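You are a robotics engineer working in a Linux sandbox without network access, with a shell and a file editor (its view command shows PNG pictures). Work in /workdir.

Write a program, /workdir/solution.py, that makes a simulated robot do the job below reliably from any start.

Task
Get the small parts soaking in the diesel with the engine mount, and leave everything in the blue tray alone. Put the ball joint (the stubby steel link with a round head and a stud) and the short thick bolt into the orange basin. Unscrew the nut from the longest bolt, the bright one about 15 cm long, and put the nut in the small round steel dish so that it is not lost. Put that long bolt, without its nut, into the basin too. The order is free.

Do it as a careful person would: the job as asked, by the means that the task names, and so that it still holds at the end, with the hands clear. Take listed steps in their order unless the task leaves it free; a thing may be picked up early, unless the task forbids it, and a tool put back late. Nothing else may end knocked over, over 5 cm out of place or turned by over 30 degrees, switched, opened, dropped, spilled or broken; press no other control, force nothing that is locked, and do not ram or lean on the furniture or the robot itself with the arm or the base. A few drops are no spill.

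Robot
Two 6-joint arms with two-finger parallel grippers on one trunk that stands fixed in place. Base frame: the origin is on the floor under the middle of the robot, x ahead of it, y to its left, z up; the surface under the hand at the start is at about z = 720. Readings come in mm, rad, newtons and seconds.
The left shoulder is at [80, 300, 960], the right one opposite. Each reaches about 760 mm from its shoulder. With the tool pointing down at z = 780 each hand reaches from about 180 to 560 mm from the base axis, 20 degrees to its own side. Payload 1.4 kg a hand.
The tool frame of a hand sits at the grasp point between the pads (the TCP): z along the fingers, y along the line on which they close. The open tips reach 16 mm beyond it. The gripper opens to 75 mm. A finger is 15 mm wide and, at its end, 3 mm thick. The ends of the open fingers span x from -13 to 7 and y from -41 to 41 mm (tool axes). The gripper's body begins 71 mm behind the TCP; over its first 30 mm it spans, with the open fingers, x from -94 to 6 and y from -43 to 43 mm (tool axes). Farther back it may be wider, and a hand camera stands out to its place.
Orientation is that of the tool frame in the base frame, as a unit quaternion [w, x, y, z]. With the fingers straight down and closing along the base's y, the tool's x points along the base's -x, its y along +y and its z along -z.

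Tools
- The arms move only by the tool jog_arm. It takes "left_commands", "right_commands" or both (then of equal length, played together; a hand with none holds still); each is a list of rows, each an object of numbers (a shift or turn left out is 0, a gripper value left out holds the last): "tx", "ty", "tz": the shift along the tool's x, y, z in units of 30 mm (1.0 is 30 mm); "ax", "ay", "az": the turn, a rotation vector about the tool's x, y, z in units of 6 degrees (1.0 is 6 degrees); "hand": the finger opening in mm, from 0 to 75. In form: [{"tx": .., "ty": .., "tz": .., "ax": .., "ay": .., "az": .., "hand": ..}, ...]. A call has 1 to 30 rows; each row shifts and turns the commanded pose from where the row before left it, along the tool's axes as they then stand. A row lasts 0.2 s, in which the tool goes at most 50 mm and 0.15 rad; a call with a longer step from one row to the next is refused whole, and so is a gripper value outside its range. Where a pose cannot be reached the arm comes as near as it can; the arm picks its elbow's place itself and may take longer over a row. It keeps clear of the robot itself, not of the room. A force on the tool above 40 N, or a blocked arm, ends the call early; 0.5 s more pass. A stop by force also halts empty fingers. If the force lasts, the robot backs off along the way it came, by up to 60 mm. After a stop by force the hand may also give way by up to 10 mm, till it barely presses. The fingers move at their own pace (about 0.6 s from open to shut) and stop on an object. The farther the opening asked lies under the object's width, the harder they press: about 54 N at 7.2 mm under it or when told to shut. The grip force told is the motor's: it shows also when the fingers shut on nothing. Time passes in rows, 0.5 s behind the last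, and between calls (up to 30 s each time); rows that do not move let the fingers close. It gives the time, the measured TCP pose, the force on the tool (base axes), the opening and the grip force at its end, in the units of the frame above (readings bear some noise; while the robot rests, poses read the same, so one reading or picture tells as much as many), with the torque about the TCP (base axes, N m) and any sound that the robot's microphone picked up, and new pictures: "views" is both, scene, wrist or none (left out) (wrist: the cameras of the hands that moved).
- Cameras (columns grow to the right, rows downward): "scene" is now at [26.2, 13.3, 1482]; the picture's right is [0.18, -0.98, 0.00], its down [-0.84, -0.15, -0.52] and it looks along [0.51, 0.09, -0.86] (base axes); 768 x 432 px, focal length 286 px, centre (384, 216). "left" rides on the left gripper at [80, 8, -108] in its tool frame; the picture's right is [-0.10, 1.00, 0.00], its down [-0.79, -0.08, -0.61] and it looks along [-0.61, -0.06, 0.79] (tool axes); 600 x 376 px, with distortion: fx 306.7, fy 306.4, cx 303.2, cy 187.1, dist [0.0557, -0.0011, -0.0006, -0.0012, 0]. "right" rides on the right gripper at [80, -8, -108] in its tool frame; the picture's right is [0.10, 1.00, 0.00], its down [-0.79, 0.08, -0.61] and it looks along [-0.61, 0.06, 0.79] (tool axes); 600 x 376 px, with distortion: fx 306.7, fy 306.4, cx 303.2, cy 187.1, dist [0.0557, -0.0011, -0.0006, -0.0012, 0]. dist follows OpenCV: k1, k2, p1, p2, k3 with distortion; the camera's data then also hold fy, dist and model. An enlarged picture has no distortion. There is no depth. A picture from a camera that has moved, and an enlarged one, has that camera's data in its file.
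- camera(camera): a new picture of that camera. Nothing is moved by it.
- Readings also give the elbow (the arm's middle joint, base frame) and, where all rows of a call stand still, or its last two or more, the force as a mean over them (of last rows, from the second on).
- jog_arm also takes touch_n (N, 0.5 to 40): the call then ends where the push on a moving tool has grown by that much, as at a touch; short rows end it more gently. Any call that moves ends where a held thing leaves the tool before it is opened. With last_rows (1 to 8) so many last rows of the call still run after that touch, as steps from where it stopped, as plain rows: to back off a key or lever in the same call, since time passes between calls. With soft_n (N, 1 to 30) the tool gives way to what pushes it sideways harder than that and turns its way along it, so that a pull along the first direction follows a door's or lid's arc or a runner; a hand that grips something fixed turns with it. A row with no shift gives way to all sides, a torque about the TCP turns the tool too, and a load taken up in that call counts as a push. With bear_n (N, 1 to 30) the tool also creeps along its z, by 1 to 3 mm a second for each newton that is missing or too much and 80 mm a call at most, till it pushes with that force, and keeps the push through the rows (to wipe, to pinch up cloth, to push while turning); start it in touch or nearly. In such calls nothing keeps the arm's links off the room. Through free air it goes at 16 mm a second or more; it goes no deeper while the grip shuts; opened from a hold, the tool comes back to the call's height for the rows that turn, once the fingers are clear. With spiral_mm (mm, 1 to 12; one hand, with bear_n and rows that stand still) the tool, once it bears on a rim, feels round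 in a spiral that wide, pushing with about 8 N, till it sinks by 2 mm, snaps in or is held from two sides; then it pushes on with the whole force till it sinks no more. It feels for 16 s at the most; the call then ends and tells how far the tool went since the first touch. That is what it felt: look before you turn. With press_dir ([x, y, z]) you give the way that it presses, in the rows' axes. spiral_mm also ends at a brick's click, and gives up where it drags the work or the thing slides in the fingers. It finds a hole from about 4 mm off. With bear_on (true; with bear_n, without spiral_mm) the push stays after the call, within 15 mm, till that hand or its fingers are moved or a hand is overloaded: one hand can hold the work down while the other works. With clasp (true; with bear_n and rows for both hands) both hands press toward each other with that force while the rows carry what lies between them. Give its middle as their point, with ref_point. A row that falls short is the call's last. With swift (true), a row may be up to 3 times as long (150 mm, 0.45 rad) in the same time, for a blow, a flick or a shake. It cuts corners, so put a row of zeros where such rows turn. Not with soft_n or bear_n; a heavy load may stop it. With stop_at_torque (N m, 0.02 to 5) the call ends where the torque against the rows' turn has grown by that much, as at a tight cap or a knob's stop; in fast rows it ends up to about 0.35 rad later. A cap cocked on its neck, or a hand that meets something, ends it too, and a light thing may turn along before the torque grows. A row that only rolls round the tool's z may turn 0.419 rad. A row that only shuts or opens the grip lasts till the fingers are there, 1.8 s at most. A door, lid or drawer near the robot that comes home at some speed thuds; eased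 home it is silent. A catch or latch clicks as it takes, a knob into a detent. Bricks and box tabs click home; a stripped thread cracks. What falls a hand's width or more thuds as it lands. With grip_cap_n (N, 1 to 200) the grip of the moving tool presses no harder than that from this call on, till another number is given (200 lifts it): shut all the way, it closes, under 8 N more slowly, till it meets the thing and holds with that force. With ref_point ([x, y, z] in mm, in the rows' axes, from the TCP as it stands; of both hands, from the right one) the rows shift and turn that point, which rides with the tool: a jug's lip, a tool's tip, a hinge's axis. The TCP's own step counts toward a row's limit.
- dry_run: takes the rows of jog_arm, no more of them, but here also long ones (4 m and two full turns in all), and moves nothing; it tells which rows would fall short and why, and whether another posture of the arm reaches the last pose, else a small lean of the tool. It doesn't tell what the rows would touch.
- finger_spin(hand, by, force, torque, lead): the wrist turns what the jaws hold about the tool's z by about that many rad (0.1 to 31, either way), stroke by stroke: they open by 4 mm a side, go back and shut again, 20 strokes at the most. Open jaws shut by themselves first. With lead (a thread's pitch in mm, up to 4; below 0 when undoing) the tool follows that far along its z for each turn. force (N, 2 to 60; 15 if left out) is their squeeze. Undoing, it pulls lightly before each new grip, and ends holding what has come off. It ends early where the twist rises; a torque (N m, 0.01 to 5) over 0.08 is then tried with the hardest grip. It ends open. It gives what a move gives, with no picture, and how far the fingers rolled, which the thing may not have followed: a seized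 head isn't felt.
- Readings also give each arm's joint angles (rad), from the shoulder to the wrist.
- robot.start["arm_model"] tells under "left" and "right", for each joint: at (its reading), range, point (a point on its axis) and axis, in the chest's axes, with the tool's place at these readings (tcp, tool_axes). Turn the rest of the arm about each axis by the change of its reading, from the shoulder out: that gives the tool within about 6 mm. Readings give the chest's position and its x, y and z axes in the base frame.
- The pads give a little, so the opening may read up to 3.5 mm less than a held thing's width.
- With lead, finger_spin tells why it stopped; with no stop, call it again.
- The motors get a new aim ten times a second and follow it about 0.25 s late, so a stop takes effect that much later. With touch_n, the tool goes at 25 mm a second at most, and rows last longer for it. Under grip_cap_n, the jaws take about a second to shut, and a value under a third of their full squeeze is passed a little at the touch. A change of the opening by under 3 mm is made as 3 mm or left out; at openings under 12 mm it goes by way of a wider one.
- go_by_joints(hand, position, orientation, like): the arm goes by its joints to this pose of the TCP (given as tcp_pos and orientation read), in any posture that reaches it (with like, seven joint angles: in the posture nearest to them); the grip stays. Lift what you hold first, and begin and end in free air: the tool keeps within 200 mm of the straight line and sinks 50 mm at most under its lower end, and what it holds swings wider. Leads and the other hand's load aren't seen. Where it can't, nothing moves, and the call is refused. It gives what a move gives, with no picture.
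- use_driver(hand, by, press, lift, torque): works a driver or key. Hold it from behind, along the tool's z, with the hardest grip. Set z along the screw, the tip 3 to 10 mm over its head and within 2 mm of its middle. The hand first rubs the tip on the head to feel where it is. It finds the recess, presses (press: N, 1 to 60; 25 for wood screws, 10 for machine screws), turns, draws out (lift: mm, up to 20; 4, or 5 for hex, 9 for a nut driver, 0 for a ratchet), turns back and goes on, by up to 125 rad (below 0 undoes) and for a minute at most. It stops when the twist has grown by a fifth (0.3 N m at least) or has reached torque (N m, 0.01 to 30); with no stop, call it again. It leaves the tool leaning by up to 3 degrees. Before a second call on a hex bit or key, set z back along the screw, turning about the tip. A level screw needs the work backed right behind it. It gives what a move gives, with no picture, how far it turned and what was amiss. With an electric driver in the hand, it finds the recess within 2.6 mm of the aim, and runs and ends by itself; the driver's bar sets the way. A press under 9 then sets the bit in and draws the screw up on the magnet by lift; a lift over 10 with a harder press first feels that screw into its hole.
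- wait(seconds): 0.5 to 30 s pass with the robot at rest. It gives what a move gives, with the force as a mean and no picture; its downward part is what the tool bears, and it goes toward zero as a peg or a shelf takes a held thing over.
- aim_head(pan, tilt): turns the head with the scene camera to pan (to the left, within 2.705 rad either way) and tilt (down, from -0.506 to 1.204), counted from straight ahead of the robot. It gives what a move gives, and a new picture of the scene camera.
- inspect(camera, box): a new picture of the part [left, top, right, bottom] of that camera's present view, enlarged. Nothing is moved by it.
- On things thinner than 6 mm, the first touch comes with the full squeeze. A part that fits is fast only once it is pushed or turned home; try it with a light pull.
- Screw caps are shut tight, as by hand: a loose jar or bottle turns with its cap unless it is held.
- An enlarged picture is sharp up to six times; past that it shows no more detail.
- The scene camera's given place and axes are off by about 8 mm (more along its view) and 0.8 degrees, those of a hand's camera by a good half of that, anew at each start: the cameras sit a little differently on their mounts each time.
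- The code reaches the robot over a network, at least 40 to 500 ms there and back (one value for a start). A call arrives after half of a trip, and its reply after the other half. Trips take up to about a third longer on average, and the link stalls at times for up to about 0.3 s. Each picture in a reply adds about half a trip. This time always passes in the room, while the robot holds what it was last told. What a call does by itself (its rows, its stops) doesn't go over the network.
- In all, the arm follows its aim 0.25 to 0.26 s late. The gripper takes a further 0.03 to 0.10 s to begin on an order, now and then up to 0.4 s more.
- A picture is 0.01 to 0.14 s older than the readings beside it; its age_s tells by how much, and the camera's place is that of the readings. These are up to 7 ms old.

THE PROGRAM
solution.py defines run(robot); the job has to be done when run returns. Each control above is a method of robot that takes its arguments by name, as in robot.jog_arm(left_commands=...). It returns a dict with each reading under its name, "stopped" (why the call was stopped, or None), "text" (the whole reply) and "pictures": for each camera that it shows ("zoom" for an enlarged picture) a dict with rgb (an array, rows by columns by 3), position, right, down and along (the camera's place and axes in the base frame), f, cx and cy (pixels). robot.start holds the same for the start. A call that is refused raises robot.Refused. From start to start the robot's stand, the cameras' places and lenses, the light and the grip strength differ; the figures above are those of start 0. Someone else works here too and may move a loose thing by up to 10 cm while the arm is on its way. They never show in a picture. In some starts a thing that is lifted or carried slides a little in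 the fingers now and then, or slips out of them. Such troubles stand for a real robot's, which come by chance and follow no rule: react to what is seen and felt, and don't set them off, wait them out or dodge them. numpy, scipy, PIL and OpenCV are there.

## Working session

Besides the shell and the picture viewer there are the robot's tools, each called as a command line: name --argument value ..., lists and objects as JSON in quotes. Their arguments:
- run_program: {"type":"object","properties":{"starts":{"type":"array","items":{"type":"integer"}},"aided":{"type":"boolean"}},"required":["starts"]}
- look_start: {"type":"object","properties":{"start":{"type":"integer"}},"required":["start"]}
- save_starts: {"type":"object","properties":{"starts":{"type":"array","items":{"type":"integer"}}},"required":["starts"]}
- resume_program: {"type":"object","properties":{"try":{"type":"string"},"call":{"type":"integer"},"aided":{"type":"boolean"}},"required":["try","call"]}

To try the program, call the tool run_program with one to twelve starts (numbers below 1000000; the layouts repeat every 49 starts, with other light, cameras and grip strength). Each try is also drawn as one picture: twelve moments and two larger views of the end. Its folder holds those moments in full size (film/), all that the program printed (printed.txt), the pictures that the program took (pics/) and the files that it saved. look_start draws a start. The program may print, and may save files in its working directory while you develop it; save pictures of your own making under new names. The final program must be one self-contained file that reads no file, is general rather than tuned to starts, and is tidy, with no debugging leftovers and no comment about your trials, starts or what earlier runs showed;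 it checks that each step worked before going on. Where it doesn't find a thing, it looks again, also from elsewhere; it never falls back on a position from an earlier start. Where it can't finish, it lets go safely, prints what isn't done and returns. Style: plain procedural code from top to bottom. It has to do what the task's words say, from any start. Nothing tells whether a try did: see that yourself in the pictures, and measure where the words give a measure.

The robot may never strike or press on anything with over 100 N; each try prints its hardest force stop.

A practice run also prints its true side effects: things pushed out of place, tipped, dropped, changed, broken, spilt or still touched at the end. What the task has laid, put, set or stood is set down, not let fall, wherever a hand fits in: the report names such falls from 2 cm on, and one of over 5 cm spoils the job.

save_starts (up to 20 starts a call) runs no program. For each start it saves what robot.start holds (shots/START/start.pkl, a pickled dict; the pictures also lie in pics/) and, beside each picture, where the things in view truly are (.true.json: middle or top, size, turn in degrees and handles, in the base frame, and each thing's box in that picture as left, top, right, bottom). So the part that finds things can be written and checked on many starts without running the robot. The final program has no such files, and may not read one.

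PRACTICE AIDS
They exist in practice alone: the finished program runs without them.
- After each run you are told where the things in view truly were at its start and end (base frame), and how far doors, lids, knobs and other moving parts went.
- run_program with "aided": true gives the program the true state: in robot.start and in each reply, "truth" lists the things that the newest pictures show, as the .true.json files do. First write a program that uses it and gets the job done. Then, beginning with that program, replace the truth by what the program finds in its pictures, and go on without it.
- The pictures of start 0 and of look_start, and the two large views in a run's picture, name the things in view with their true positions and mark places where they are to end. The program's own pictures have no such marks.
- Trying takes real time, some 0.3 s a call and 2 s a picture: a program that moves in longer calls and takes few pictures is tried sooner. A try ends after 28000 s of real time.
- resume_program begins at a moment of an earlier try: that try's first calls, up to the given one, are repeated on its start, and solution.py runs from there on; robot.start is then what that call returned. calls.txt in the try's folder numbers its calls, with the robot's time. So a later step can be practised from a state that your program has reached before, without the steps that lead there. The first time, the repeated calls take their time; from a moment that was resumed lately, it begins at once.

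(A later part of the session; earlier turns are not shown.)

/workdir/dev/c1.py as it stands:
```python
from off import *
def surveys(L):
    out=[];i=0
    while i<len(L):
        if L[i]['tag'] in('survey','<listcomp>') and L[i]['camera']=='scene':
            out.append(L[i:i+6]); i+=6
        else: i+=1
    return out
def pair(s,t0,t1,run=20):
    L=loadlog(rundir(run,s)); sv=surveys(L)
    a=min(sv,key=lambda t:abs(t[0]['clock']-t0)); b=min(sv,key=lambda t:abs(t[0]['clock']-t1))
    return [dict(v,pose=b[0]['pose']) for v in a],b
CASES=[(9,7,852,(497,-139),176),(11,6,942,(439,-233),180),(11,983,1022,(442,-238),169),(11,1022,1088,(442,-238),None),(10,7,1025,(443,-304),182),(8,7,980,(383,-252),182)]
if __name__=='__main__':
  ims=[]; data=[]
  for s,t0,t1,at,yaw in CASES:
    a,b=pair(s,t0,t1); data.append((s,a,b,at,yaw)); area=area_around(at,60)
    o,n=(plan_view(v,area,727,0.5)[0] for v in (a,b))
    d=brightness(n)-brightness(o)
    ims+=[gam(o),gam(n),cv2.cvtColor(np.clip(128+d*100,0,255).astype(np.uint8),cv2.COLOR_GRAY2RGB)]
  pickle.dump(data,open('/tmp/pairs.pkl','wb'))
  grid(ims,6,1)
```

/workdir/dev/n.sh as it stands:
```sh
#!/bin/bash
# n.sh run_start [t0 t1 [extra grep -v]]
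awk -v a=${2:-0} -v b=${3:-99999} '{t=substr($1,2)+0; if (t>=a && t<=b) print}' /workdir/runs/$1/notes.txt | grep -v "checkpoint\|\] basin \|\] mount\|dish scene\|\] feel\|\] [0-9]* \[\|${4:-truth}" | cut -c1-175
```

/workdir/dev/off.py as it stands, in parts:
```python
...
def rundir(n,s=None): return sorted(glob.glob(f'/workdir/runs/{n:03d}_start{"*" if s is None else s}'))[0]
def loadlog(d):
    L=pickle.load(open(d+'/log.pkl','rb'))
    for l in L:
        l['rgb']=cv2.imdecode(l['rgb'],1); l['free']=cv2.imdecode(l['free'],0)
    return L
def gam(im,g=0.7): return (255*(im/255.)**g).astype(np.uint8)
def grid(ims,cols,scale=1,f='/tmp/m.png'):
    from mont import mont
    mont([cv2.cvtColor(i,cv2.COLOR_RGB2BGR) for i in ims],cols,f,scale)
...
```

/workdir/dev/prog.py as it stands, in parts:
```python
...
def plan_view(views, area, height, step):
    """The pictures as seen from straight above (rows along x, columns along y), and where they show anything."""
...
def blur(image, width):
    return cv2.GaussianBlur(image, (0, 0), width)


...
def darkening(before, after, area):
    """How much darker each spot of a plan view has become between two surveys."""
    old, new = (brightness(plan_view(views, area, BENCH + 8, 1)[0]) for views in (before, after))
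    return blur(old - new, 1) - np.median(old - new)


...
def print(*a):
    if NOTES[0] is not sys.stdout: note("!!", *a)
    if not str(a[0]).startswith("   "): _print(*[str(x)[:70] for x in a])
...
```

run_program --starts '[9,11,5,10,14,15,16,17,18,19]' --aided true

```text
start 9: the program ran to its end; ended at 293 s after 142 calls; force stops 0; side effects: none; picture: runs/021_start9/film.png
truly, at the start (base frame, mm): ball joint middle [506.0, -303.0, 730.0], turned -90.0 degrees; wash basin middle [690.0, -50.0, 789.0], turned -90.0 degrees; thick short bolt middle [439.0, -220.0, 727.0], turned -90.0 degrees; longest bolt middle [477.0, 220.0, 728.0], turned -90.0 degrees; bolt nut middle [428.0, 220.0, 728.0], turned -90.0 degrees; ball stud middle [529.0, -334.0, 732.0], turned to -0.0 degrees (shut 0.0, open 22.0); wash rag middle [649.0, -141.0, 733.0], its own corners [[620.0, -169.0, 750.0], [682.0, -170.0, 740.0], [679.0, -111.0, 724.0], [618.0, -110.0, 729.0]], 96% lying open; steel parts dish middle [720.0, 270.0, 741.0], turned -90.0 degrees; emery paper middle [628.0, -23.0, 734.0], its own corners [[620.0, -52.0, 724.0], [659.0, -20.0, 724.0], [633.0, 7.0, 724.0], [595.0, -26.0, 730.0]], 83% lying open; engine mount middle [737.0, -47.0, 793.0], turned 120.0 degrees
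truly, at the end (base frame, mm): ball joint middle [651.0, -109.0, 735.0], turned 26.0 degrees; wash basin middle [690.0, -50.0, 789.0], turned -90.0 degrees; thick short bolt middle [699.0, -133.0, 736.0], turned -158.0 degrees; longest bolt middle [477.0, 220.0, 728.0], turned -90.0 degrees
truly, parts that move: ball stud turns from 0 (shut) to 22 (open) degrees: -0 at the start, -0 to -0 on the way, 0 at the end
left []
real 906 cpu 95 MB 257

start 11: the program ran to its end; ended at 273 s after 143 calls; force stops 0; side effects: none; picture: runs/021_start11/film.png
truly, at the start (base frame, mm): ball joint middle [456.0, -303.0, 730.0], turned -90.0 degrees; wash basin middle [640.0, -50.0, 789.0], turned -90.0 degrees; thick short bolt middle [389.0, -220.0, 727.0], turned -90.0 degrees; longest bolt middle [427.0, 220.0, 728.0], turned -90.0 degrees; ball stud middle [479.0, -334.0, 732.0], turned to -0.0 degrees (shut 0.0, open 22.0); bolt nut middle [378.0, 220.0, 728.0], turned -90.0 degrees; wash rag middle [599.0, -141.0, 733.0], its own corners [[570.0, -169.0, 750.0], [632.0, -170.0, 740.0], [629.0, -111.0, 724.0], [568.0, -110.0, 729.0]], 96% lying open; steel parts dish middle [670.0, 270.0, 741.0], turned -90.0 degrees; emery paper middle [578.0, -23.0, 734.0], its own corners [[570.0, -52.0, 724.0], [609.0, -20.0, 724.0], [583.0, 7.0, 724.0], [545.0, -26.0, 730.0]], 83% lying open; engine mount middle [687.0, -47.0, 793.0], turned 120.0 degrees; stud nut middle [680.0, -10.0, 832.0], turned 120.0 degrees; mount bracket middle [650.0, 646.0, 745.0], turned -90.0 degrees
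truly, at the end (base frame, mm): ball joint middle [595.0, -114.0, 736.0], turned 25.0 degrees; wash basin middle [640.0, -50.0, 789.0], turned -90.0 degrees; longest bolt middle [427.0, 220.0, 728.0], turned -90.0 degrees; bolt nut middle [378.0, 220.0, 728.0], turned -90.0 degrees; mount bracket middle [650.0, 646.0, 745.0], turned -90.0 degrees
truly, parts that move: ball stud turns from 0 (shut) to 22 (open) degrees: -0 at the start, -0 to -0 on the way, -0 at the end
left []
real 900 cpu 98 MB 257

start 5: the program ran to its end; ended at 367 s after 181 calls; force stops 0; side effects: none; picture: runs/021_start5/film.png
truly, at the start (base frame, mm): ball joint middle [456.0, -303.0, 730.0], turned -90.0 degrees; wash basin middle [640.0, -50.0, 789.0], turned -90.0 degrees; thick short bolt middle [389.0, -220.0, 727.0], turned -90.0 degrees; longest bolt middle [427.0, 220.0, 728.0], turned -90.0 degrees; ball stud middle [479.0, -334.0, 732.0], turned to -0.0 degrees (shut 0.0, open 22.0); bolt nut middle [378.0, 220.0, 728.0], turned -90.0 degrees; wash rag middle [599.0, -141.0, 733.0], its own corners [[570.0, -169.0, 750.0], [632.0, -170.0, 740.0], [629.0, -111.0, 724.0], [568.0, -110.0, 729.0]], 96% lying open; steel parts dish middle [670.0, 270.0, 741.0], turned -90.0 degrees; emery paper middle [578.0, -23.0, 734.0], its own corners [[570.0, -52.0, 724.0], [609.0, -20.0, 724.0], [583.0, 7.0, 724.0], [545.0, -26.0, 730.0]], 83% lying open; engine mount middle [687.0, -47.0, 793.0], turned 120.0 degrees; stud nut middle [680.0, -10.0, 832.0], turned 120.0 degrees; mount bracket middle [650.0, 646.0, 745.0], turned -90.0 degrees
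truly, at the end (base frame, mm): ball joint middle [603.0, -84.0, 734.0], turned -173.0 degrees; wash basin middle [640.0, -50.0, 789.0], turned -90.0 degrees; longest bolt middle [427.0, 220.0, 728.0], turned -90.0 degrees; mount bracket middle [650.0, 646.0, 745.0], turned -90.0 degrees
truly, parts that move: ball stud turns from 0 (shut) to 22 (open) degrees: -0 at the start, -0.1 to -0 on the way, -0.1 at the end
the right hand was stopped: stopped in row 5 (right hand): the held th
the short bolt has slipped from the right hand
left []
real 1126 cpu 115 MB 282

start 10: the program ran to its end; ended at 282 s after 136 calls; force stops 0; side effects: none; picture: runs/021_start10/film.png
truly, at the start (base frame, mm): ball joint middle [456.0, -353.0, 730.0], turned -90.0 degrees; wash basin middle [640.0, -100.0, 789.0], turned -90.0 degrees; thick short bolt middle [389.0, -270.0, 727.0], turned -90.0 degrees; longest bolt middle [427.0, 170.0, 728.0], turned -90.0 degrees; ball stud middle [479.0, -384.0, 732.0], turned to -0.0 degrees (shut 0.0, open 22.0); bolt nut middle [378.0, 170.0, 728.0], turned -90.0 degrees; wash rag middle [599.0, -191.0, 733.0], its own corners [[570.0, -219.0, 750.0], [632.0, -220.0, 740.0], [629.0, -161.0, 724.0], [568.0, -160.0, 729.0]], 96% lying open; steel parts dish middle [670.0, 220.0, 741.0], turned -90.0 degrees; emery paper middle [578.0, -73.0, 734.0], its own corners [[570.0, -102.0, 724.0], [609.0, -70.0, 724.0], [583.0, -43.0, 724.0], [545.0, -76.0, 730.0]], 83% lying open; engine mount middle [687.0, -97.0, 793.0], turned 120.0 degrees; mount bracket middle [650.0, 596.0, 745.0], turned -90.0 degrees
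truly, at the end (base frame, mm): ball joint middle [598.0, -164.0, 736.0], turned 24.0 degrees; wash basin middle [640.0, -100.0, 789.0], turned -90.0 degrees; longest bolt middle [427.0, 170.0, 728.0], turned -90.0 degrees; mount bracket middle [650.0, 596.0, 745.0], turned -90.0 degrees; bolt nut middle [378.0, 170.0, 728.0], turned -90.0 degrees
truly, parts that move: ball stud turns from 0 (shut) to 22 (open) degrees: -0 at the start, -0 to -0 on the way, 0 at the end
left []
real 873 cpu 89 MB 258

start 14: the program ran to its end; ended at 462 s after 286 calls; force stops 0; side effects: none; picture: runs/021_start14/film.png
truly, at the start (base frame, mm): ball joint middle [406.0, -303.0, 730.0], turned -90.0 degrees; wash basin middle [590.0, -50.0, 789.0], turned -90.0 degrees; thick short bolt middle [339.0, -220.0, 727.0], turned -90.0 degrees; longest bolt middle [377.0, 220.0, 728.0], turned -90.0 degrees; ball stud middle [429.0, -334.0, 732.0], turned to -0.0 degrees (shut 0.0, open 22.0); steel parts dish middle [620.0, 270.0, 741.0], turned -90.0 degrees; wash rag middle [549.0, -141.0, 733.0], its own corners [[520.0, -169.0, 750.0], [582.0, -170.0, 740.0], [579.0, -111.0, 724.0], [518.0, -110.0, 729.0]], 96% lying open; emery paper middle [528.0, -23.0, 734.0], its own corners [[520.0, -52.0, 724.0], [559.0, -20.0, 724.0], [533.0, 7.0, 724.0], [495.0, -26.0, 730.0]], 83% lying open; engine mount middle [637.0, -47.0, 793.0], turned 120.0 degrees; stud nut middle [630.0, -10.0, 832.0], turned 120.0 degrees; mount bracket middle [600.0, 646.0, 745.0], turned -90.0 degrees
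truly, at the end (base frame, mm): ball joint middle [548.0, -119.0, 737.0], turned 39.0 degrees; wash basin middle [590.0, -50.0, 789.0], turned -90.0 degrees; thick short bolt middle [339.0, -220.0, 727.0], turned -90.0 degrees; longest bolt middle [377.0, 220.0, 728.0], turned -90.0 degrees; wash rag middle [549.0, -141.0, 733.0], its own corners [[520.0, -169.0, 750.0], [582.0, -170.0, 740.0], [579.0, -111.0, 724.0], [519.0, -109.0, 728.0]], 97% lying open; ball stud middle [557.0, -82.0, 733.0], turned to 0.0 degrees (shut 0.0, open 22.0); emery paper middle [528.0, -23.0, 734.0], its own corners [[520.0, -52.0, 724.0], [559.0, -20.0, 724.0], [533.0, 7.0, 724.0], [495.0, -26.0, 730.0]], 83% lying open; bolt nut middle [328.0, 220.0, 728.0], turned -90.0 degrees; engine mount middle [637.0, -47.0, 793.0], turned 120.0 degrees; mount bracket middle [600.0, 646.0, 745.0], turned -90.0 degrees
truly, parts that move: ball stud turns from 0 (shut) to 22 (open) degrees: -0 at the start, -0 to -0 on the way, 0 at the end
the right hand missed the short bolt
the right hand missed the short bolt
the right hand missed the short bolt
the right hand missed the short bolt
the right hand missed the short bolt
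the right hand missed the short bolt
left ['short bolt']
real 1213 cpu 125 MB 260

start 15: the program ran to its end; ended at 319 s after 145 calls; force stops 0; side effects: none; picture: runs/021_start15/film.png
truly, at the start (base frame, mm): ball joint middle [506.0, -303.0, 730.0], turned -90.0 degrees; wash basin middle [690.0, -50.0, 789.0], turned -90.0 degrees; thick short bolt middle [439.0, -220.0, 727.0], turned -90.0 degrees; longest bolt middle [477.0, 220.0, 728.0], turned -90.0 degrees; bolt nut middle [428.0, 220.0, 728.0], turned -90.0 degrees; ball stud middle [529.0, -334.0, 732.0], turned to -0.0 degrees (shut 0.0, open 22.0); wash rag middle [649.0, -141.0, 733.0], its own corners [[620.0, -169.0, 750.0], [682.0, -170.0, 740.0], [679.0, -111.0, 724.0], [618.0, -110.0, 729.0]], 96% lying open; steel parts dish middle [720.0, 270.0, 741.0], turned -90.0 degrees; emery paper middle [628.0, -23.0, 734.0], its own corners [[620.0, -52.0, 724.0], [659.0, -20.0, 724.0], [633.0, 7.0, 724.0], [595.0, -26.0, 730.0]], 83% lying open; engine mount middle [737.0, -47.0, 793.0], turned 120.0 degrees
truly, at the end (base frame, mm): ball joint middle [655.0, -118.0, 736.0], turned 28.0 degrees; wash basin middle [690.0, -50.0, 789.0], turned -90.0 degrees; thick short bolt middle [693.0, -130.0, 734.0], turned -146.0 degrees; longest bolt middle [477.0, 220.0, 728.0], turned -90.0 degrees; bolt nut middle [428.0, 220.0, 728.0], turned -90.0 degrees
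truly, parts that move: ball stud turns from 0 (shut) to 22 (open) degrees: -0 at the start, -0 to -0 on the way, -0 at the end
left []
real 931 cpu 88 MB 258

start 16: the program ran to its end; ended at 325 s after 190 calls; force stops 0; side effects: short bolt was dropped, not set down; thick short bolt was let fall 18 cm into its place; picture: runs/021_start16/film.png
truly, at the start (base frame, mm): ball joint middle [456.0, -353.0, 730.0], turned -90.0 degrees; wash basin middle [640.0, -100.0, 789.0], turned -90.0 degrees; thick short bolt middle [389.0, -270.0, 727.0], turned -90.0 degrees; longest bolt middle [427.0, 170.0, 728.0], turned -90.0 degrees; ball stud middle [479.0, -384.0, 732.0], turned to -0.0 degrees (shut 0.0, open 22.0); bolt nut middle [378.0, 170.0, 728.0], turned -90.0 degrees; wash rag middle [599.0, -191.0, 733.0], its own corners [[570.0, -219.0, 750.0], [632.0, -220.0, 740.0], [629.0, -161.0, 724.0], [568.0, -160.0, 729.0]], 96% lying open; steel parts dish middle [670.0, 220.0, 741.0], turned -90.0 degrees; emery paper middle [578.0, -73.0, 734.0], its own corners [[570.0, -102.0, 724.0], [609.0, -70.0, 724.0], [583.0, -43.0, 724.0], [545.0, -76.0, 730.0]], 83% lying open; engine mount middle [687.0, -97.0, 793.0], turned 120.0 degrees; mount bracket middle [650.0, 596.0, 745.0], turned -90.0 degrees
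truly, at the end (base frame, mm): ball joint middle [610.0, -160.0, 734.0], turned 27.0 degrees; wash basin middle [640.0, -100.0, 789.0], turned -90.0 degrees; longest bolt middle [427.0, 170.0, 728.0], turned -90.0 degrees; mount bracket middle [650.0, 596.0, 745.0], turned -90.0 degrees; bolt nut middle [378.0, 170.0, 728.0], turned -90.0 degrees
truly, parts that move: ball stud turns from 0 (shut) to 22 (open) degrees: -0 at the start, -0 to -0 on the way, -0 at the end
the right hand was stopped: stopped in row 5 (right hand): the held th
the short bolt has slipped from the right hand
the right hand was stopped: stopped in row 7 (right hand): the held th
the short bolt has slipped from the right hand
the right hand was stopped: stopped in row 23 (right hand): the held t
the short bolt has slipped from the right hand
left []
real 1026 cpu 133 MB 296

start 17: the program ran to its end; ended at 290 s after 148 calls; force stops 0; side effects: none; picture: runs/021_start17/film.png
truly, at the start (base frame, mm): ball joint middle [456.0, -303.0, 730.0], turned -90.0 degrees; wash basin middle [640.0, -50.0, 789.0], turned -90.0 degrees; thick short bolt middle [389.0, -220.0, 727.0], turned -90.0 degrees; longest bolt middle [427.0, 220.0, 728.0], turned -90.0 degrees; ball stud middle [479.0, -334.0, 732.0], turned to -0.0 degrees (shut 0.0, open 22.0); bolt nut middle [378.0, 220.0, 728.0], turned -90.0 degrees; wash rag middle [599.0, -141.0, 733.0], its own corners [[570.0, -169.0, 750.0], [632.0, -170.0, 740.0], [629.0, -111.0, 724.0], [568.0, -110.0, 729.0]], 96% lying open; steel parts dish middle [670.0, 270.0, 741.0], turned -90.0 degrees; emery paper middle [578.0, -23.0, 734.0], its own corners [[570.0, -52.0, 724.0], [609.0, -20.0, 724.0],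 [583.0, 7.0, 724.0], [545.0, -26.0, 730.0]], 83% lying open; engine mount middle [687.0, -47.0, 793.0], turned 120.0 degrees; stud nut middle [680.0, -10.0, 832.0], turned 120.0 degrees; mount bracket middle [650.0, 646.0, 745.0], turned -90.0 degrees
truly, at the end (base frame, mm): ball joint middle [601.0, -116.0, 736.0], turned 26.0 degrees; wash basin middle [640.0, -50.0, 789.0], turned -90.0 degrees; longest bolt middle [427.0, 220.0, 728.0], turned -90.0 degrees; mount bracket middle [650.0, 646.0, 745.0], turned -90.0 degrees
truly, parts that move: ball stud turns from 0 (shut) to 22 (open) degrees: -0 at the start, -0 to -0 on the way, 0 at the end
left []
real 895 cpu 105 MB 258

start 18: the program ran to its end; ended at 410 s after 236 calls; force stops 0; side effects: none; picture: runs/021_start18/film.png
truly, at the start (base frame, mm): ball joint middle [406.0, -353.0, 730.0], turned -90.0 degrees; wash basin middle [590.0, -100.0, 789.0], turned -90.0 degrees; thick short bolt middle [339.0, -270.0, 727.0], turned -90.0 degrees; longest bolt middle [377.0, 170.0, 728.0], turned -90.0 degrees; ball stud middle [429.0, -384.0, 732.0], turned to -0.0 degrees (shut 0.0, open 22.0); bolt nut middle [328.0, 170.0, 728.0], turned -90.0 degrees; wash rag middle [549.0, -191.0, 733.0], its own corners [[520.0, -219.0, 750.0], [582.0, -220.0, 740.0], [579.0, -161.0, 724.0], [518.0, -160.0, 729.0]], 96% lying open; steel parts dish middle [620.0, 220.0, 741.0], turned -90.0 degrees; emery paper middle [528.0, -73.0, 734.0], its own corners [[520.0, -102.0, 724.0], [559.0, -70.0, 724.0], [533.0, -43.0, 724.0], [495.0, -76.0, 730.0]], 83% lying open; engine mount middle [637.0, -97.0, 793.0], turned 120.0 degrees; stud nut middle [630.0, -60.0, 832.0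], turned 120.0 degrees; mount bracket middle [600.0, 596.0, 745.0], turned -90.0 degrees
truly, at the end (base frame, mm): ball joint middle [549.0, -167.0, 737.0], turned 22.0 degrees; wash basin middle [590.0, -100.0, 789.0], turned -90.0 degrees; thick short bolt middle [409.0, -236.0, 727.0], turned -88.0 degrees; longest bolt middle [377.0, 170.0, 728.0], turned -90.0 degrees; wash rag middle [549.0, -191.0, 733.0], its own corners [[520.0, -219.0, 750.0], [582.0, -220.0, 740.0], [579.0, -161.0, 724.0], [518.0, -160.0, 729.0]], 97% lying open; emery paper middle [528.0, -73.0, 734.0], its own corners [[520.0, -102.0, 724.0], [559.0, -70.0, 724.0], [533.0, -43.0, 724.0], [495.0, -76.0, 730.0]], 83% lying open; engine mount middle [637.0, -97.0, 793.0], turned 120.0 degrees; mount bracket middle [600.0, 596.0, 745.0], turned -90.0 degrees; bolt nut middle [328.0, 170.0, 728.0], turned -90.0 degrees
truly, parts that move: ball stud turns from 0 (shut) to 22 (open) degrees: -0 at the start, -0 to -0 on the way, 0 at the end
the short bolt is not where it was
the short bolt is not where it was
the right hand missed the short bolt
the right hand missed the short bolt
the right hand missed the short bolt
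the right hand missed the short bolt
left ['short bolt']
real 1144 cpu 132 MB 293

start 19: the program ran to its end; ended at 303 s after 145 calls; force stops 0; side effects: none; picture: runs/021_start19/film.png
truly, at the start (base frame, mm): ball joint middle [456.0, -253.0, 730.0], turned -90.0 degrees; wash basin middle [640.0, 0.0, 789.0], turned -90.0 degrees; thick short bolt middle [389.0, -170.0, 727.0], turned -90.0 degrees; longest bolt middle [427.0, 270.0, 728.0], turned -90.0 degrees; bolt nut middle [378.0, 270.0, 728.0], turned -90.0 degrees; ball stud middle [479.0, -284.0, 732.0], turned to -0.0 degrees (shut 0.0, open 22.0); steel parts dish middle [670.0, 320.0, 741.0], turned -90.0 degrees; wash rag middle [599.0, -91.0, 733.0], its own corners [[570.0, -119.0, 750.0], [632.0, -120.0, 740.0], [629.0, -61.0, 724.0], [568.0, -60.0, 729.0]], 96% lying open; emery paper middle [578.0, 27.0, 734.0], its own corners [[570.0, -2.0, 724.0], [609.0, 30.0, 724.0], [583.0, 57.0, 724.0], [545.0, 24.0, 730.0]], 83% lying open; engine mount middle [687.0, 3.0, 793.0], turned 120.0 degrees
truly, at the end (base frame, mm): ball joint middle [613.0, -73.0, 736.0], turned 43.0 degrees; wash basin middle [640.0, 0.0, 789.0], turned -90.0 degrees; longest bolt middle [427.0, 270.0, 728.0], turned -90.0 degrees; mount bracket middle [650.0, 696.0, 745.0], turned -90.0 degrees
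truly, parts that move: ball stud turns from 0 (shut) to 22 (open) degrees: -0 at the start, -0 to -0 on the way, 0 at the end
left []
real 898 cpu 115 MB 259
```

```bash
cd /workdir; for s in 14 18; do echo == $s; dev/n.sh 021_start$s 60 99999 "truth [^t]" | cut -c1-150 | head -n 32; done; grep -h "above grasp\|at grasp\|gripped" runs/021_start{9,11,10,15,17,19}/notes.txt
```

```text
== 14
[81] ASTRAY right [-21.7    5.1    5.1    0.02   0.11   0.  ] clock: 80.8
[87] ASTRAY right [30.7  -8.   -0.2  -0.02 -0.13 -0.  ] clock: 86.8
[130] short bolt score 0.87 at [ 340. -220.  727.] yaw 176.67 roll 0 next 0.5
[130] ball joint score 0.61 at [ 428. -303.  731.] yaw 183.33 roll 0 next 0.53
[130] grasp right short bolt merit 16.4 gap 20 z [ 0.41 -0.02 -0.91] y [0.06 1.   0.  ] grip [ 7.92  0.   11.06]
[188] ASTRAY right [ -1.64  10.71 -17.35  -0.02   0.07   0.03] clock: 187.8
[189] short bolt score 0.84 at [ 342. -218.  727.] yaw 180.0 roll 0 next 0
[191] ASTRAY right [ 18.5    0.21 -44.82  -0.01   0.02   0.  ] clock: 190.9
[192] ASTRAY right [ 15.63   0.18 -38.09  -0.01   0.01   0.  ] clock: 191.9
[193] ASTRAY right [ 15.64   0.18 -38.09  -0.01   0.01   0.  ] clock: 192.8
[194] ASTRAY right [ 15.64   0.18 -38.09  -0.01   0.01   0.  ] clock: 193.8
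[195] ASTRAY right [ 15.64   0.08 -38.09  -0.01   0.01   0.  ] clock: 194.8
[196] ASTRAY right [ 24.69  -0.73 -58.61  -0.02   0.02   0.  ] clock: 195.8
[197] ASTRAY right [ 20.99  -0.62 -49.92  -0.01   0.01   0.  ] clock: 196.7
[198] ASTRAY right [ 20.89  -0.62 -49.91  -0.01   0.01   0.  ] clock: 197.7
[198] above grasp [ 23.55   0.85 -57.6 ] [-0.7, -1.1, 1.5]
[199] ASTRAY right [ 24.6   -0.73 -60.23  -0.02   0.02   0.  ] clock: 198.9
[199] at grasp [ 23.55   0.85 -59.1 ] [-1.3, -1.3, 1.1]
[200] gripped short bolt 0.0 [ 23.69   0.68 -59.18] [-1.0, -1.3, 0.3]
[200] !! the right hand missed the short bolt
[209] grasp right short bolt merit 16.4 gap 20 z [ 0.41 -0.02 -0.91] y [0.06 1.   0.  ] grip [ 7.92  0.   11.06]
[227] short bolt score 0.82 at [ 342. -218.  727.] yaw 180.0 roll 0 next 0
[229] ASTRAY right [ 22.2   -2.69 -41.82  -0.    -0.01   0.  ] clock: 229.0
[230] ASTRAY right [ 18.77  -2.39 -35.55  -0.    -0.01   0.  ] clock: 230.0
[231] ASTRAY right [ 18.78  -2.37 -35.65  -0.    -0.01   0.  ] clock: 230.9
[232] ASTRAY right [ 18.78  -2.37 -35.63  -0.    -0.01   0.  ] clock: 231.9
[233] ASTRAY right [ 18.68  -2.47 -35.63  -0.    -0.01   0.  ] clock: 232.9
[234] ASTRAY right [ 28.29  -3.72 -55.7   -0.01  -0.01   0.  ] clock: 233.8
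[235] ASTRAY right [ 24.04  -3.26 -47.44  -0.    -0.01   0.  ] clock: 234.8
[236] ASTRAY right [ 23.94  -3.25 -47.43  -0.    -0.01   0.  ] clock: 235.8
[236] above grasp [ 27.15  -1.4  -55.8 ] [-1.4, -2.7, 0.6]
[237] ASTRAY right [ 28.19  -3.82 -57.31  -0.01  -0.01   0.  ] clock: 236.9
== 18
[105] short bolt score 0.84 at [ 339. -269.  727.] yaw 176.67 roll 0 next 0.51
[105] ball joint score 0.61 at [ 427. -351.  731.] yaw 183.33 roll 0 next 0.53
[105] grasp right short bolt merit 16.4 gap 20 z [ 0.41 -0.02 -0.91] y [0.06 1.   0.  ] grip [ 7.92 -0.   11.06]
[159]    truth thick short bolt [385.0, -245.0, 727.0] -92.0
[160]    truth thick short bolt [392.0, -242.0, 727.0] -93.0
[160] short bolt score 0.47 at [ 402. -345.  727.] yaw 196.67 roll 0 next 0
[160] !! the short bolt is not where it was
[160]    truth thick short bolt [408.0, -233.0, 727.0] -93.0
[168] short bolt score 0.54 at [ 403. -206.  727.] yaw 273.33 roll 0 next 0.5
[168] grasp right short bolt merit -7.9 gap 13.1 z [ 0.42  0.27 -0.87] y [-0.72 -0.48 -0.5 ] grip [ 3.   -6.85 11.86]
[188] short bolt score 0.64 at [ 404. -190.  727.] yaw 266.67 roll 0 next 0
[188] !! the short bolt is not where it was
[201] short bolt score 0.55 at [ 403. -206.  727.] yaw 273.33 roll 0 next 0.5
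[201] grasp right short bolt merit -7.9 gap 13.1 z [ 0.42  0.27 -0.87] y [-0.72 -0.48 -0.5 ] grip [ 3.   -6.85 11.86]
[225]    truth thick short bolt [408.0, -235.0, 727.0] -91.0
[227] above grasp [-0.69  0.56 -0.14] [-1.1, -1.1, 2.5]
[228] at grasp [-0.22  0.29 -6.04] [-5.9, -1.4, 15.9]
[229] gripped short bolt 0.0 [1.35 1.11 0.1 ] [-1.5, -2.2, 3.5]
[229] !! the right hand missed the short bolt
[242] grasp right ball joint merit 18.2 gap 20 z [ 0.21  0.01 -0.98] y [-0.06  1.    0.  ] grip [41.47 -0.    6.9 ]
[251] ball joint score 0.55 at [ 424. -349.  731.] yaw 190.0 roll 0 next 0
[261] above grasp [ 0.61 -0.05 -0.47] [-3.1, 0.6, 1.9]
[262] at grasp [-0.41  0.24 -1.11] [-2.4, 1.6, 1.1]
[263] gripped ball joint 17.2 [-0.61 -0.04 -0.6 ] [-2.7, 0.6, 0.9]
[265] release right ball joint gap 14.5 middle [ 554.77 -155.39  743.66] axis [ 0.48 -0.84  0.26] z [ 0.03 -0.05 -1.  ] away [-0.03  0.05  1.  ]
[287] at release [-1.03 -1.88 -2.47]
[301] new in basin 2867
[301] short bolt score 0.55 at [ 403. -207.  727.] yaw 273.33 roll 0 next 0.53
[301] grasp right short bolt merit -7.48 gap 13.52 z [ 0.42  0.27 -0.87] y [-0.72 -0.48 -0.5 ] grip [ 3.   -6.85 11.86]
[327] above grasp [ 0.87 -0.76 -1.02] [-1.5, -1.4, 2.0]
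[328] at grasp [ 0.56 -0.6  -6.02] [-6.7, -2.7, 15.6]
[329] gripped short bolt 0.0 [ 0.44 -0.46  0.  ] [-0.5, 0.1, 3.2]
[164] above grasp [ 0.18 -0.03 -0.57] [-2.6, -0.6, 2.1]
[165] at grasp [-0.35 -0.14 -0.49] [-3.3, -0.1, 1.6]
[167] gripped short bolt 7.8 [-3.43 -0.73 -1.31] [-2.1, -0.1, 1.8]
[234] above grasp [-0.32 -1.52 -1.84] [-1.0, -0.3, 2.2]
[235] at grasp [-0.35 -1.4  -1.15] [-1.0, 0.1, 1.8]
[236] gripped ball joint 17.6 [ 0.49 -1.31 -0.06] [-3.6, -0.8, 1.8]
[168] above grasp [-1.26 -1.04 -1.61] [-2.3, 0.4, 1.4]
[170] at grasp [-2.08 -1.14 -1.32] [-1.1, 0.5, 1.9]
[171] gripped short bolt 7.8 [-2.47 -1.06 -1.13] [-2.1, 0.3, 1.9]
[229] above grasp [ 0.73 -0.01  1.12] [-3.4, -0.9, 2.5]
[230] at grasp [ 0.61  0.29 -0.09] [-3.1, 0.1, 3.0]
[232] gripped ball joint 17.4 [ 0.33  0.19 -0.19] [-2.3, -0.2, 2.8]
[162] above grasp [-0.06  0.18  0.35] [-1.4, -0.5, 1.1]
[163] at grasp [-0.68  0.27  0.55] [-2.5, -0.1, 2.7]
[165] gripped short bolt 7.8 [-2.74  0.2  -0.28] [0.2, 0.6, 1.3]
[227] above grasp [0.31 0.54 0.2 ] [-3.7, -0.3, 2.3]
[228] at grasp [0.19 0.54 0.19] [-4.3, -0.6, 2.3]
[230] gripped ball joint 17.3 [-0.4   1.05  0.29] [-3.1, -0.1, 1.6]
[173] above grasp [-0.88  2.1   0.08] [-5.2, -0.6, 2.7]
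[174] at grasp [-1.49  2.8  -0.22] [-2.8, 0.3, 1.3]
[175] gripped short bolt 7.9 [-3.67  1.61 -0.48] [-3.9, -0.9, 1.4]
[257] above grasp [-1.48 -0.24 -0.4 ] [-2.0, 0.2, 1.7]
[258] at grasp [-1.28 -0.94 -1.01] [-2.1, -0.6, 1.3]
[260] gripped ball joint 17.2 [-1.9  -0.74  0.09] [-4.8, 0.2, 1.4]
[175] above grasp [-0.11 -0.36  0.45] [-1.6, -0.1, 2.1]
[176] at grasp [-1.43 -1.2   0.6 ] [-1.6, 0.1, 2.9]
[178] gripped short bolt 7.8 [-1.53 -1.12  0.5 ] [-2.1, -0.8, 2.1]
[238] above grasp [-0.87 -0.67 -0.22] [-1.1, -0.4, 0.4]
[239] at grasp [-1.06 -0.97 -1.22] [-1.2, -0.4, 1.9]
[240] gripped ball joint 17.4 [-1.11 -0.76 -0.15] [-3.5, -0.6, 1.0]
[178] above grasp [0.11 0.98 0.01] [-3.1, -0.6, 0.8]
[179] at grasp [-0.68  0.75 -1.14] [-1.9, -0.1, 1.9]
[180] gripped short bolt 7.9 [-0.77  0.59 -1.16] [-2.8, -0.6, 2.8]
[246] above grasp [-0.38 -0.6  -0.58] [-2.9, -1.1, 2.1]
[247] at grasp [-1.38 -0.6  -2.22] [-1.8, -0.9, 2.9]
[249] gripped ball joint 17.6 [-3.25 -0.9  -1.99] [0.2, 0.5, 2.3]
```

```bash
cd /workdir; for s in 16 5; do echo == $s; dev/n.sh 021_start$s 60 99999 "truth [^t]" | cut -c1-170 | head -n 62; done; grep -h "truth thick" runs/021_start{9,11,10,15,17,19}/notes.txt | awk '$7+0<729'
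```

```text
== 16
[93] short bolt score 0.86 at [ 389. -270.  727.] yaw 176.67 roll 0 next 0.55
[93] ball joint score 0.6 at [ 477. -352.  731.] yaw 183.33 roll 0 next 0.52
[93] grasp right short bolt merit 16.4 gap 20 z [ 0.41 -0.02 -0.91] y [0.06 1.   0.  ] grip [ 7.92 -0.   11.06]
[138] short bolt score 0.78 at [ 386. -269.  727.] yaw 180.0 roll 0 next 0
[147] above grasp [-2.04 -0.32 -0.71] [-2.1, 0.9, 2.0]
[148] at grasp [-1.27 -0.12 -0.49] [-2.0, 0.9, 2.3]
[149] gripped short bolt 7.8 [-1.66 -0.03 -0.6 ] [-2.6, -0.4, 2.0]
[149]    truth thick short bolt [371.0, -272.0, 727.0] -91.0
[149] !!    STOPPED jog_arm stopped in row 5 (right hand): the held thing left the tool; the commanded pose is now the measured one
[151] !! the right hand was stopped: stopped in row 5 (right hand): the held thing left the tool; the commanded pose is now the measured one
[153] !! the short bolt has slipped from the right hand
[159] short bolt score 0.8 at [ 372. -272.  727.] yaw 173.33 roll 0 next 0.48
[159] grasp right short bolt merit 18.2 gap 20 z [ 0.21 -0.02 -0.98] y [0.12 0.99 0.  ] grip [ 5.32  0.   10.9 ]
[170] short bolt score 0.76 at [ 372. -271.  727.] yaw 180.0 roll 0 next 0
[179] above grasp [-0.14 -0.1   0.61] [-3.5, 1.1, 1.9]
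[180] at grasp [ 0.55  0.09 -0.27] [-1.6, 0.7, 1.9]
[181] gripped short bolt 7.8 [ 0.05  0.81 -0.19] [-1.5, 0.2, 1.5]
[181]    truth thick short bolt [366.0, -273.0, 745.0] -97.0
[182] release right short bolt gap 15 middle [ 648.82 -185.96  737.66] axis [-0.48  0.84 -0.26] z [ 0.51 -0.21 -0.83] away [-0.51  0.21  0.83]
[182]    truth thick short bolt [415.0, -318.0, 727.0] -105.0
[182] !!    STOPPED jog_arm stopped in row 7 (right hand): the held thing left the tool; the commanded pose is now the measured one
[198] !! the right hand was stopped: stopped in row 7 (right hand): the held thing left the tool; the commanded pose is now the measured one
[199] !! the short bolt has slipped from the right hand
[204] ball joint score 0.59 at [ 476. -352.  731.] yaw 190.0 roll 0 next 0.5
[204] grasp right ball joint merit 18.2 gap 20 z [ 0.2   0.04 -0.98] y [-0.17  0.98  0.  ] grip [41.47 -0.    6.9 ]
[224] ball joint score 0.54 at [ 474. -352.  731.] yaw 193.33 roll 0 next 0
[230] above grasp [-0.39  0.96  0.4 ] [-3.7, -0.8, 0.7]
[231] at grasp [-1.87  1.26 -0.84] [-2.7, 0.6, 1.7]
[232] gripped ball joint 17.0 [-2.44  0.76 -0.66] [-3.0, 0.2, 1.8]
[234] release right ball joint gap 15 middle [ 605.77 -155.39  746.51] axis [ 0.48 -0.84  0.26] z [ 0.17  0.04 -0.98] away [-0.17 -0.04  0.98]
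[258] at release [-0.39 -0.42 -3.13]
[271] new in basin 3224
[271] short bolt score 0.87 at [ 416. -318.  727.] yaw 170.0 roll 0 next 0.58
[271] grasp right short bolt merit 18.2 gap 20 z [ 0.2  -0.04 -0.98] y [0.17 0.98 0.  ] grip [ 5.32  0.   10.9 ]
[285] short bolt score 0.84 at [ 416. -318.  727.] yaw 176.67 roll 0 next 0
[293] above grasp [-0.31 -0.27 -1.91] [-2.6, 0.1, 1.4]
[294] at grasp [-0.61  0.07 -1.93] [-3.2, 0.1, 1.4]
[295] gripped short bolt 7.8 [-0.71  0.48 -1.94] [-1.7, 0.3, 1.8]
[295]    truth thick short bolt [410.0, -317.0, 743.0] -109.0
[296] release right short bolt gap 15 middle [ 648.82 -185.96  737.66] axis [-0.48  0.84 -0.26] z [ 0.51 -0.21 -0.83] away [-0.51  0.21  0.83]
[296]    truth thick short bolt [586.0, -157.0, 731.0] 33.0
[296] !!    STOPPED jog_arm stopped in row 23 (right hand): the held thing left the tool; the commanded pose is now the measured one
[315] !! the right hand was stopped: stopped in row 23 (right hand): the held thing left the tool; the commanded pose is now the measured one
[316] !! the short bolt has slipped from the right hand
[323] short bolt score 0.14 at [ 399. -255.  727.] yaw 310.0 roll 0 next 0.13
[323] new in basin 3806
[323] !! left []
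[323] !! real 1026 cpu 133 MB 296
== 5
[126] short bolt score 0.88 at [ 389. -220.  727.] yaw 176.67 roll 0 next 0.53
[126] ball joint score 0.59 at [ 477. -303.  731.] yaw 183.33 roll 0 next 0.51
[126] grasp right short bolt merit 16.4 gap 20 z [ 0.41 -0.02 -0.91] y [0.06 1.   0.  ] grip [ 7.92  0.   11.06]
[179] short bolt score 0.76 at [ 387. -220.  727.] yaw 180.0 roll 0 next 0
[190] above grasp [-1.44 -0.51 -0.61] [-1.8, 0.5, 1.7]
[191] at grasp [-1.33 -0.29 -1.2 ] [-2.9, 0.3, 1.9]
[191]    truth thick short bolt [390.0, -218.0, 727.0] -94.0
[192] gripped short bolt 7.6 [-1.83 -0.59 -1.22] [-2.0, 0.6, 3.0]
[192]    truth thick short bolt [385.0, -220.0, 727.0] -95.0
[192] !!    STOPPED jog_arm stopped in row 5 (right hand): the held thing left the tool; the commanded pose is now the measured one
[195] !! the right hand was stopped: stopped in row 5 (right hand): the held thing left the tool; the commanded pose is now the measured one
[197] !! the short bolt has slipped from the right hand
[204] short bolt score 0.86 at [ 385. -220.  727.] yaw 173.33 roll 0 next 0.45
[204] grasp right short bolt merit 16.4 gap 20 z [ 0.4  -0.05 -0.91] y [0.12 0.99 0.  ] grip [ 7.92  0.   11.06]
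[219] short bolt score 0.8 at [ 383. -219.  727.] yaw 173.33 roll 0 next 0
[225] above grasp [-0.22 -0.08  0.81] [-3.2, -0.1, 2.4]
[226] at grasp [-0.55  0.12  0.  ] [-2.8, -0.7, 2.5]
[226]    truth thick short bolt [386.0, -218.0, 727.0] -97.0
[227] gripped short bolt 7.8 [-3.28 -0.95 -0.7 ] [-0.8, -0.1, 2.4]
[227]    truth thick short bolt [378.0, -220.0, 745.0] -97.0
[229] release right short bolt gap 15 middle [ 648.82 -137.96  738.56] axis [-0.48  0.84 -0.26] z [ 0.58 -0.38 -0.72] away [-0.58  0.38  0.72]
[229]    truth thick short bolt [577.0, -118.0, 861.0] -145.0
[249]    truth thick short bolt [597.0, -105.0, 805.0] -148.0
[250]    truth thick short bolt [596.0, -106.0, 795.0] -149.0
[251]    truth thick short bolt [596.0, -103.0, 796.0] -149.0
[253]    truth thick short bolt [638.0, -128.0, 744.0] -149.0
[256]    truth thick short bolt [641.0, -129.0, 743.0] -149.0
[258]    truth thick short bolt [639.0, -130.0, 740.0] -148.0
[261]    truth thick short bolt [646.0, -135.0, 736.0] -149.0
[262] at release [ 0.02 -0.23 -2.3 ]
[262]    truth thick short bolt [648.0, -126.0, 733.0] -141.0
[264]    truth thick short bolt [641.0, -126.0, 733.0] -136.0
[276] new in basin 2686
[276] grasp right ball joint merit 18.2 gap 20 z [ 0.21  0.01 -0.98] y [-0.06  1.    0.  ] grip [41.47 -0.    6.9 ]
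[292] ball joint score 0.56 at [ 474. -301.  731.] yaw 186.67 roll 0 next 0
[304] above grasp [1.18 0.01 1.29] [-1.6, -0.3, 0.2]
[305] at grasp [ 1.16 -0.07  0.3 ] [-4.3, -0.3, 1.4]
[306] gripped ball joint 17.3 [ 0.87 -0.16  0.3 ] [-4.1, -0.6, 0.7]
[308] release right ball joint gap 14.91 middle [ 605.77 -107.39  748.19] axis [-0.25  0.93 -0.26] z [ 0.44 -0.34 -0.83] away [-0.44  0.34  0.83]
[348] ASTRAY right [-11.12 -14.35 -20.07  -0.03   0.05  -0.01] clock: 348.5
[348] at release [-5.63 -5.2  -6.85]
[352] ASTRAY right [ 4.4  10.8  29.15  0.02 -0.05  0.01] clock: 352.4
[363] new in basin 8486
[363] !! left []
[363] !! real 1126 cpu 115 MB 282
[0]    truth thick short bolt [439.0, -220.0, 727.0] -90.0
[165]    truth thick short bolt [440.0, -218.0, 727.0] -93.0
[167]    truth thick short bolt [431.0, -220.0, 744.0] -94.0
[168]    truth thick short bolt [652.0, -149.0, 888.0] -160.0
[187]    truth thick short bolt [667.0, -115.0, 823.0] -158.0
[188]    truth thick short bolt [665.0, -116.0, 816.0] -158.0
[190]    truth thick short bolt [689.0, -132.0, 740.0] -158.0
[193]    truth thick short bolt [695.0, -131.0, 746.0] -157.0
[194]    truth thick short bolt [698.0, -134.0, 737.0] -157.0
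[0]    truth thick short bolt [389.0, -220.0, 727.0] -90.0
[170]    truth thick short bolt [391.0, -217.0, 727.0] -94.0
[171]    truth thick short bolt [384.0, -219.0, 746.0] -94.0
[172]    truth thick short bolt [598.0, -129.0, 900.0] -146.0
[186]    truth thick short bolt [619.0, -118.0, 820.0] -146.0
[187]    truth thick short bolt [643.0, -129.0, 749.0] -146.0
[190]    truth thick short bolt [646.0, -129.0, 749.0] -146.0
[191]    truth thick short bolt [644.0, -129.0, 744.0] -146.0
[192]    truth thick short bolt [646.0, -132.0, 735.0] -146.0
[194]    truth thick short bolt [649.0, -123.0, 733.0] -140.0
[195]    truth thick short bolt [643.0, -125.0, 732.0] -135.0
[0]    truth thick short bolt [389.0, -270.0, 727.0] -90.0
[163]    truth thick short bolt [390.0, -268.0, 727.0] -94.0
[165]    truth thick short bolt [378.0, -270.0, 747.0] -94.0
[166]    truth thick short bolt [588.0, -189.0, 881.0] -140.0
[183]    truth thick short bolt [619.0, -170.0, 819.0] -145.0
[185]    truth thick short bolt [640.0, -184.0, 748.0] -145.0
[188]    truth thick short bolt [645.0, -183.0, 746.0] -145.0
[191]    truth thick short bolt [647.0, -182.0, 736.0] -145.0
[192]    truth thick short bolt [650.0, -175.0, 733.0] -142.0
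[0]    truth thick short bolt [439.0, -220.0, 727.0] -90.0
[175]    truth thick short bolt [432.0, -223.0, 744.0] -93.0
[177]    truth thick short bolt [654.0, -151.0, 889.0] -154.0
[193]    truth thick short bolt [667.0, -116.0, 824.0] -152.0
[195]    truth thick short bolt [663.0, -117.0, 815.0] -152.0
[197]    truth thick short bolt [691.0, -130.0, 741.0] -152.0
[201]    truth thick short bolt [693.0, -129.0, 744.0] -151.0
[203]    truth thick short bolt [690.0, -131.0, 739.0] -152.0
[206]    truth thick short bolt [701.0, -130.0, 750.0] -152.0
[208]    truth thick short bolt [696.0, -132.0, 736.0] -152.0
[209]    truth thick short bolt [693.0, -130.0, 734.0] -146.0
[0]    truth thick short bolt [389.0, -220.0, 727.0] -90.0
[176]    truth thick short bolt [390.0, -218.0, 727.0] -93.0
[178]    truth thick short bolt [383.0, -220.0, 747.0] -93.0
[179]    truth thick short bolt [598.0, -132.0, 895.0] -146.0
[198]    truth thick short bolt [618.0, -122.0, 818.0] -146.0
[199]    truth thick short bolt [641.0, -131.0, 747.0] -146.0
[202]    truth thick short bolt [644.0, -132.0, 748.0] -146.0
[203]    truth thick short bolt [646.0, -133.0, 746.0] -146.0
[204]    truth thick short bolt [643.0, -135.0, 743.0] -146.0
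[206]    truth thick short bolt [646.0, -136.0, 737.0] -146.0
[207]    truth thick short bolt [648.0, -125.0, 733.0] -136.0
[209]    truth thick short bolt [645.0, -127.0, 733.0] -130.0
[0]    truth thick short bolt [389.0, -170.0, 727.0] -90.0
[179]    truth thick short bolt [389.0, -172.0, 727.0] -93.0
[180]    truth thick short bolt [383.0, -174.0, 745.0] -93.0
[182]    truth thick short bolt [595.0, -60.0, 842.0] -141.0
[201]    truth thick short bolt [598.0, -58.0, 801.0] -144.0
[202]    truth thick short bolt [640.0, -82.0, 746.0] -144.0
[205]    truth thick short bolt [642.0, -83.0, 742.0] -144.0
[207]    truth thick short bolt [649.0, -88.0, 738.0] -144.0
[208]    truth thick short bolt [652.0, -79.0, 734.0] -141.0
[210]    truth thick short bolt [647.0, -80.0, 733.0] -132.0
```

```bash
cd /workdir; grep -A12 "^\[81\] ASTRAY\|^\[188\] ASTRAY\|^\[192\] ASTRAY" runs/021_start14/notes.txt | cut -c1-220; grep -A10 "ASTRAY" runs/021_start5/notes.txt | cut -c1-220; grep -c ASTRAY runs/021_*/notes.txt; python3 -c "
import pickle
st=pickle.load(open('/workdir/shots/0/start.pkl','rb')); print(st['text'][:1500]); print(st.keys())"
```

```text
[81] ASTRAY right [-21.7    5.1    5.1    0.02   0.11   0.  ] clock: 80.8
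left_tcp_pos: [299.9, 520.4, 956.5]
left_orientation: [-0.005, -0.38, 0.925, 0.001]
left_wrist_force: [3.0, 2.0, 1.1]
left_wrist_torque: [0.04, 0.04, -0.04]
left_gripper_width: 75.0
left_gripper_force: 0.2
left_joint angles: [-0.744, 0.387, 0.0, 1.454, 1.309, 1.578, 0.037]
left_elbow: [147.9, 380.8, 1204.0]
right_tcp_pos: [410.7, -393.1, 924.9]
right_orientation: [-0.031, 0.002, 0.999,
[87] ASTRAY right [30.7  -8.   -0.2  -0.02 -0.13 -0.  ] clock: 86.8
left_tcp_pos: [299.8, 520.3, 956.5]
--
[188] ASTRAY right [ -1.64  10.71 -17.35  -0.02   0.07   0.03] clock: 187.8
left_tcp_pos: [299.5, 519.6, 957.8]
left_orientation: [-0.003, -0.381, 0.925, 0.001]
left_wrist_force: [1.0, 0.5, -0.9]
left_wrist_torque: [0.03, 0.05, -0.01]
left_gripper_width: 75.0
left_gripper_force: 0.1
left_joint angles: [-0.745, 0.38, 0.0, 1.459, 1.307, 1.576, 0.037]
left_elbow: [147.1, 379.9, 1204.9]
right_tcp_pos: [308.1, -202.3, 819.6]
right_orientation: [0.301, 0.059, 0.952
[189] short bolt score 0.84 at [ 342. -218.  727.] yaw 180.0 roll 0 next 0
[191] ASTRAY right [ 18.5    0.21 -44.82  -0.01   0.02   0.  ] clock: 190.9
--
[192] ASTRAY right [ 15.63   0.18 -38.09  -0.01   0.01   0.  ] clock: 191.9
left_tcp_pos: [299.5, 519.6, 957.8]
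left_orientation: [-0.003, -0.381, 0.925, 0.001]
left_wrist_force: [0.3, 0.9, -0.2]
left_wrist_torque: [0.01, 0.03, -0.03]
left_gripper_width: 75.0
left_gripper_force: 0.0
left_joint angles: [-0.745, 0.38, 0.0, 1.459, 1.307, 1.576, 0.037]
left_elbow: [147.1, 379.9, 1204.9]
right_tcp_pos: [308.2, -202.2, 819.7]
right_orientation: [0.301, 0.058, 0.952
[193] ASTRAY right [ 15.64   0.18 -38.09  -0.01   0.01   0.  ] clock: 192.8
left_tcp_pos: [299.5, 519.6, 957.8]
[348] ASTRAY right [-11.12 -14.35 -20.07  -0.03   0.05  -0.01] clock: 348.5
left_tcp_pos: [301.0, 520.3, 958.3]
left_orientation: [-0.001, -0.38, 0.925, 0.001]
left_wrist_force: [0.2, -0.7, 0.0]
left_wrist_torque: [0.02, 0.03, -0.02]
left_gripper_width: 75.1
left_gripper_force: 0.1
left_joint angles: [-0.745, 0.382, 0.0, 1.454, 1.306, 1.574, 0.037]
left_elbow: [147.0, 380.1, 1205.2]
right_tcp_pos: [613.6, -79.3, 752.8]
right_orientation: [0.284, 0.589, 0.756,
--
[352] ASTRAY right [ 4.4  10.8  29.15  0.02 -0.05  0.01] clock: 352.4
left_tcp_pos: [301.0, 520.3, 958.3]
left_orientation: [-0.001, -0.38, 0.925, 0.001]
left_wrist_force: [0.9, 0.9, 0.1]
left_wrist_torque: [-0.04, 0.0, -0.01]
left_gripper_width: 75.1
left_gripper_force: 0.1
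left_joint angles: [-0.745, 0.382, 0.0, 1.454, 1.306, 1.574, 0.037]
left_elbow: [147.0, 380.1, 1205.2]
right_tcp_pos: [565.1, -65.8, 792.8]
right_orientation: [0.264, 0.59, 0.762, -
runs/021_start10/notes.txt:0
runs/021_start11/notes.txt:0
runs/021_start14/notes.txt:59
runs/021_start15/notes.txt:0
runs/021_start16/notes.txt:0
runs/021_start17/notes.txt:0
runs/021_start18/notes.txt:0
runs/021_start19/notes.txt:0
runs/021_start5/notes.txt:2
runs/021_start9/notes.txt:0
clock: 0.0
left_tcp_pos: [393.8, 303.2, 890.5]
left_orientation: [-0.006, 0.0, 1.0, 0.003]
left_wrist_force: [-0.9, 1.0, -0.3]
left_wrist_torque: [0.02, -0.03, -0.01]
left_gripper_width: 74.9
left_gripper_force: 0.1
left_joint angles: [-0.005, 0.461, 0.0, 1.616, 1.077, 1.578, -0.005]
left_elbow: [197.1, 301.0, 1195.8]
right_tcp_pos: [397.4, -300.3, 884.6]
right_orientation: [0.002, -0.002, 1.0, 0.002]
right_wrist_force: [0.5, -0.5, 0.3]
right_wrist_torque: [0.01, -0.01, 0.02]
right_gripper_width: 74.9
right_gripper_force: 0.2
right_joint angles: [-0.002, 0.466, 0.0, 1.63, 1.044, 1.567, -0.005]
right_elbow: [199.0, -300.0, 1196.1]
chest position: [0.1, -0.1, 959.9]
chest axes: [[1.0, 0.0, 0.0], [0.0, 1.0, 0.0], [0.0, 0.0, 1.0]]
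head pan, tilt: [0.182, 1.026]
dict_keys(['stopped', 'text', 'clock', 'left_tcp_pos', 'left_orientation', 'left_wrist_force', 'left_wrist_torque', 'left_gripper_width', 'left_gripper_force', 'left_joint angles', 'left_elbow', 'right_tcp_pos', 'right_orientation', 'right_wrist_force', 'right_wrist_torque', 'right_gripper_width', 'right_gripper_force', 'right_joint angles', 'right_elbow', 'chest position', 'chest axes', 'head pan, tilt', 'pictures', 'arm_model'])
```

```bash
cd /workdir; cat > dev/c6.py <<'E'
from c1 import *
d=rundir(21,18); L=loadlog(d); sv=surveys(L); b=sv[3]; a=[dict(v,pose=b[0]['pose']) for v in sv[0]]; print([t[0]['clock'] for t in sv])
area=np.array([280,520,-420,-100])
o,n=(plan_view(v,area,728,0.5)[0] for v in (a,b)); dk=darkening(a,b,area)
g=lambda d,k:cv2.resize(cv2.cvtColor(np.clip(128+d*k,0,255).astype(np.uint8),cv2.COLOR_GRAY2RGB),None,fx=2,fy=2)
grid([gam(o),gam(n),g(-dk,200),g((cv2.dilate(blur(dk, 5), np.ones((13, 13))) > 0.12)*1.,100)],2,1)
E
python3 dev/c6.py
```

```text
[6.7, 104.7, 168.1, 201.3, 242.2, 300.8, 300.8, 342.1, 382.1]
```

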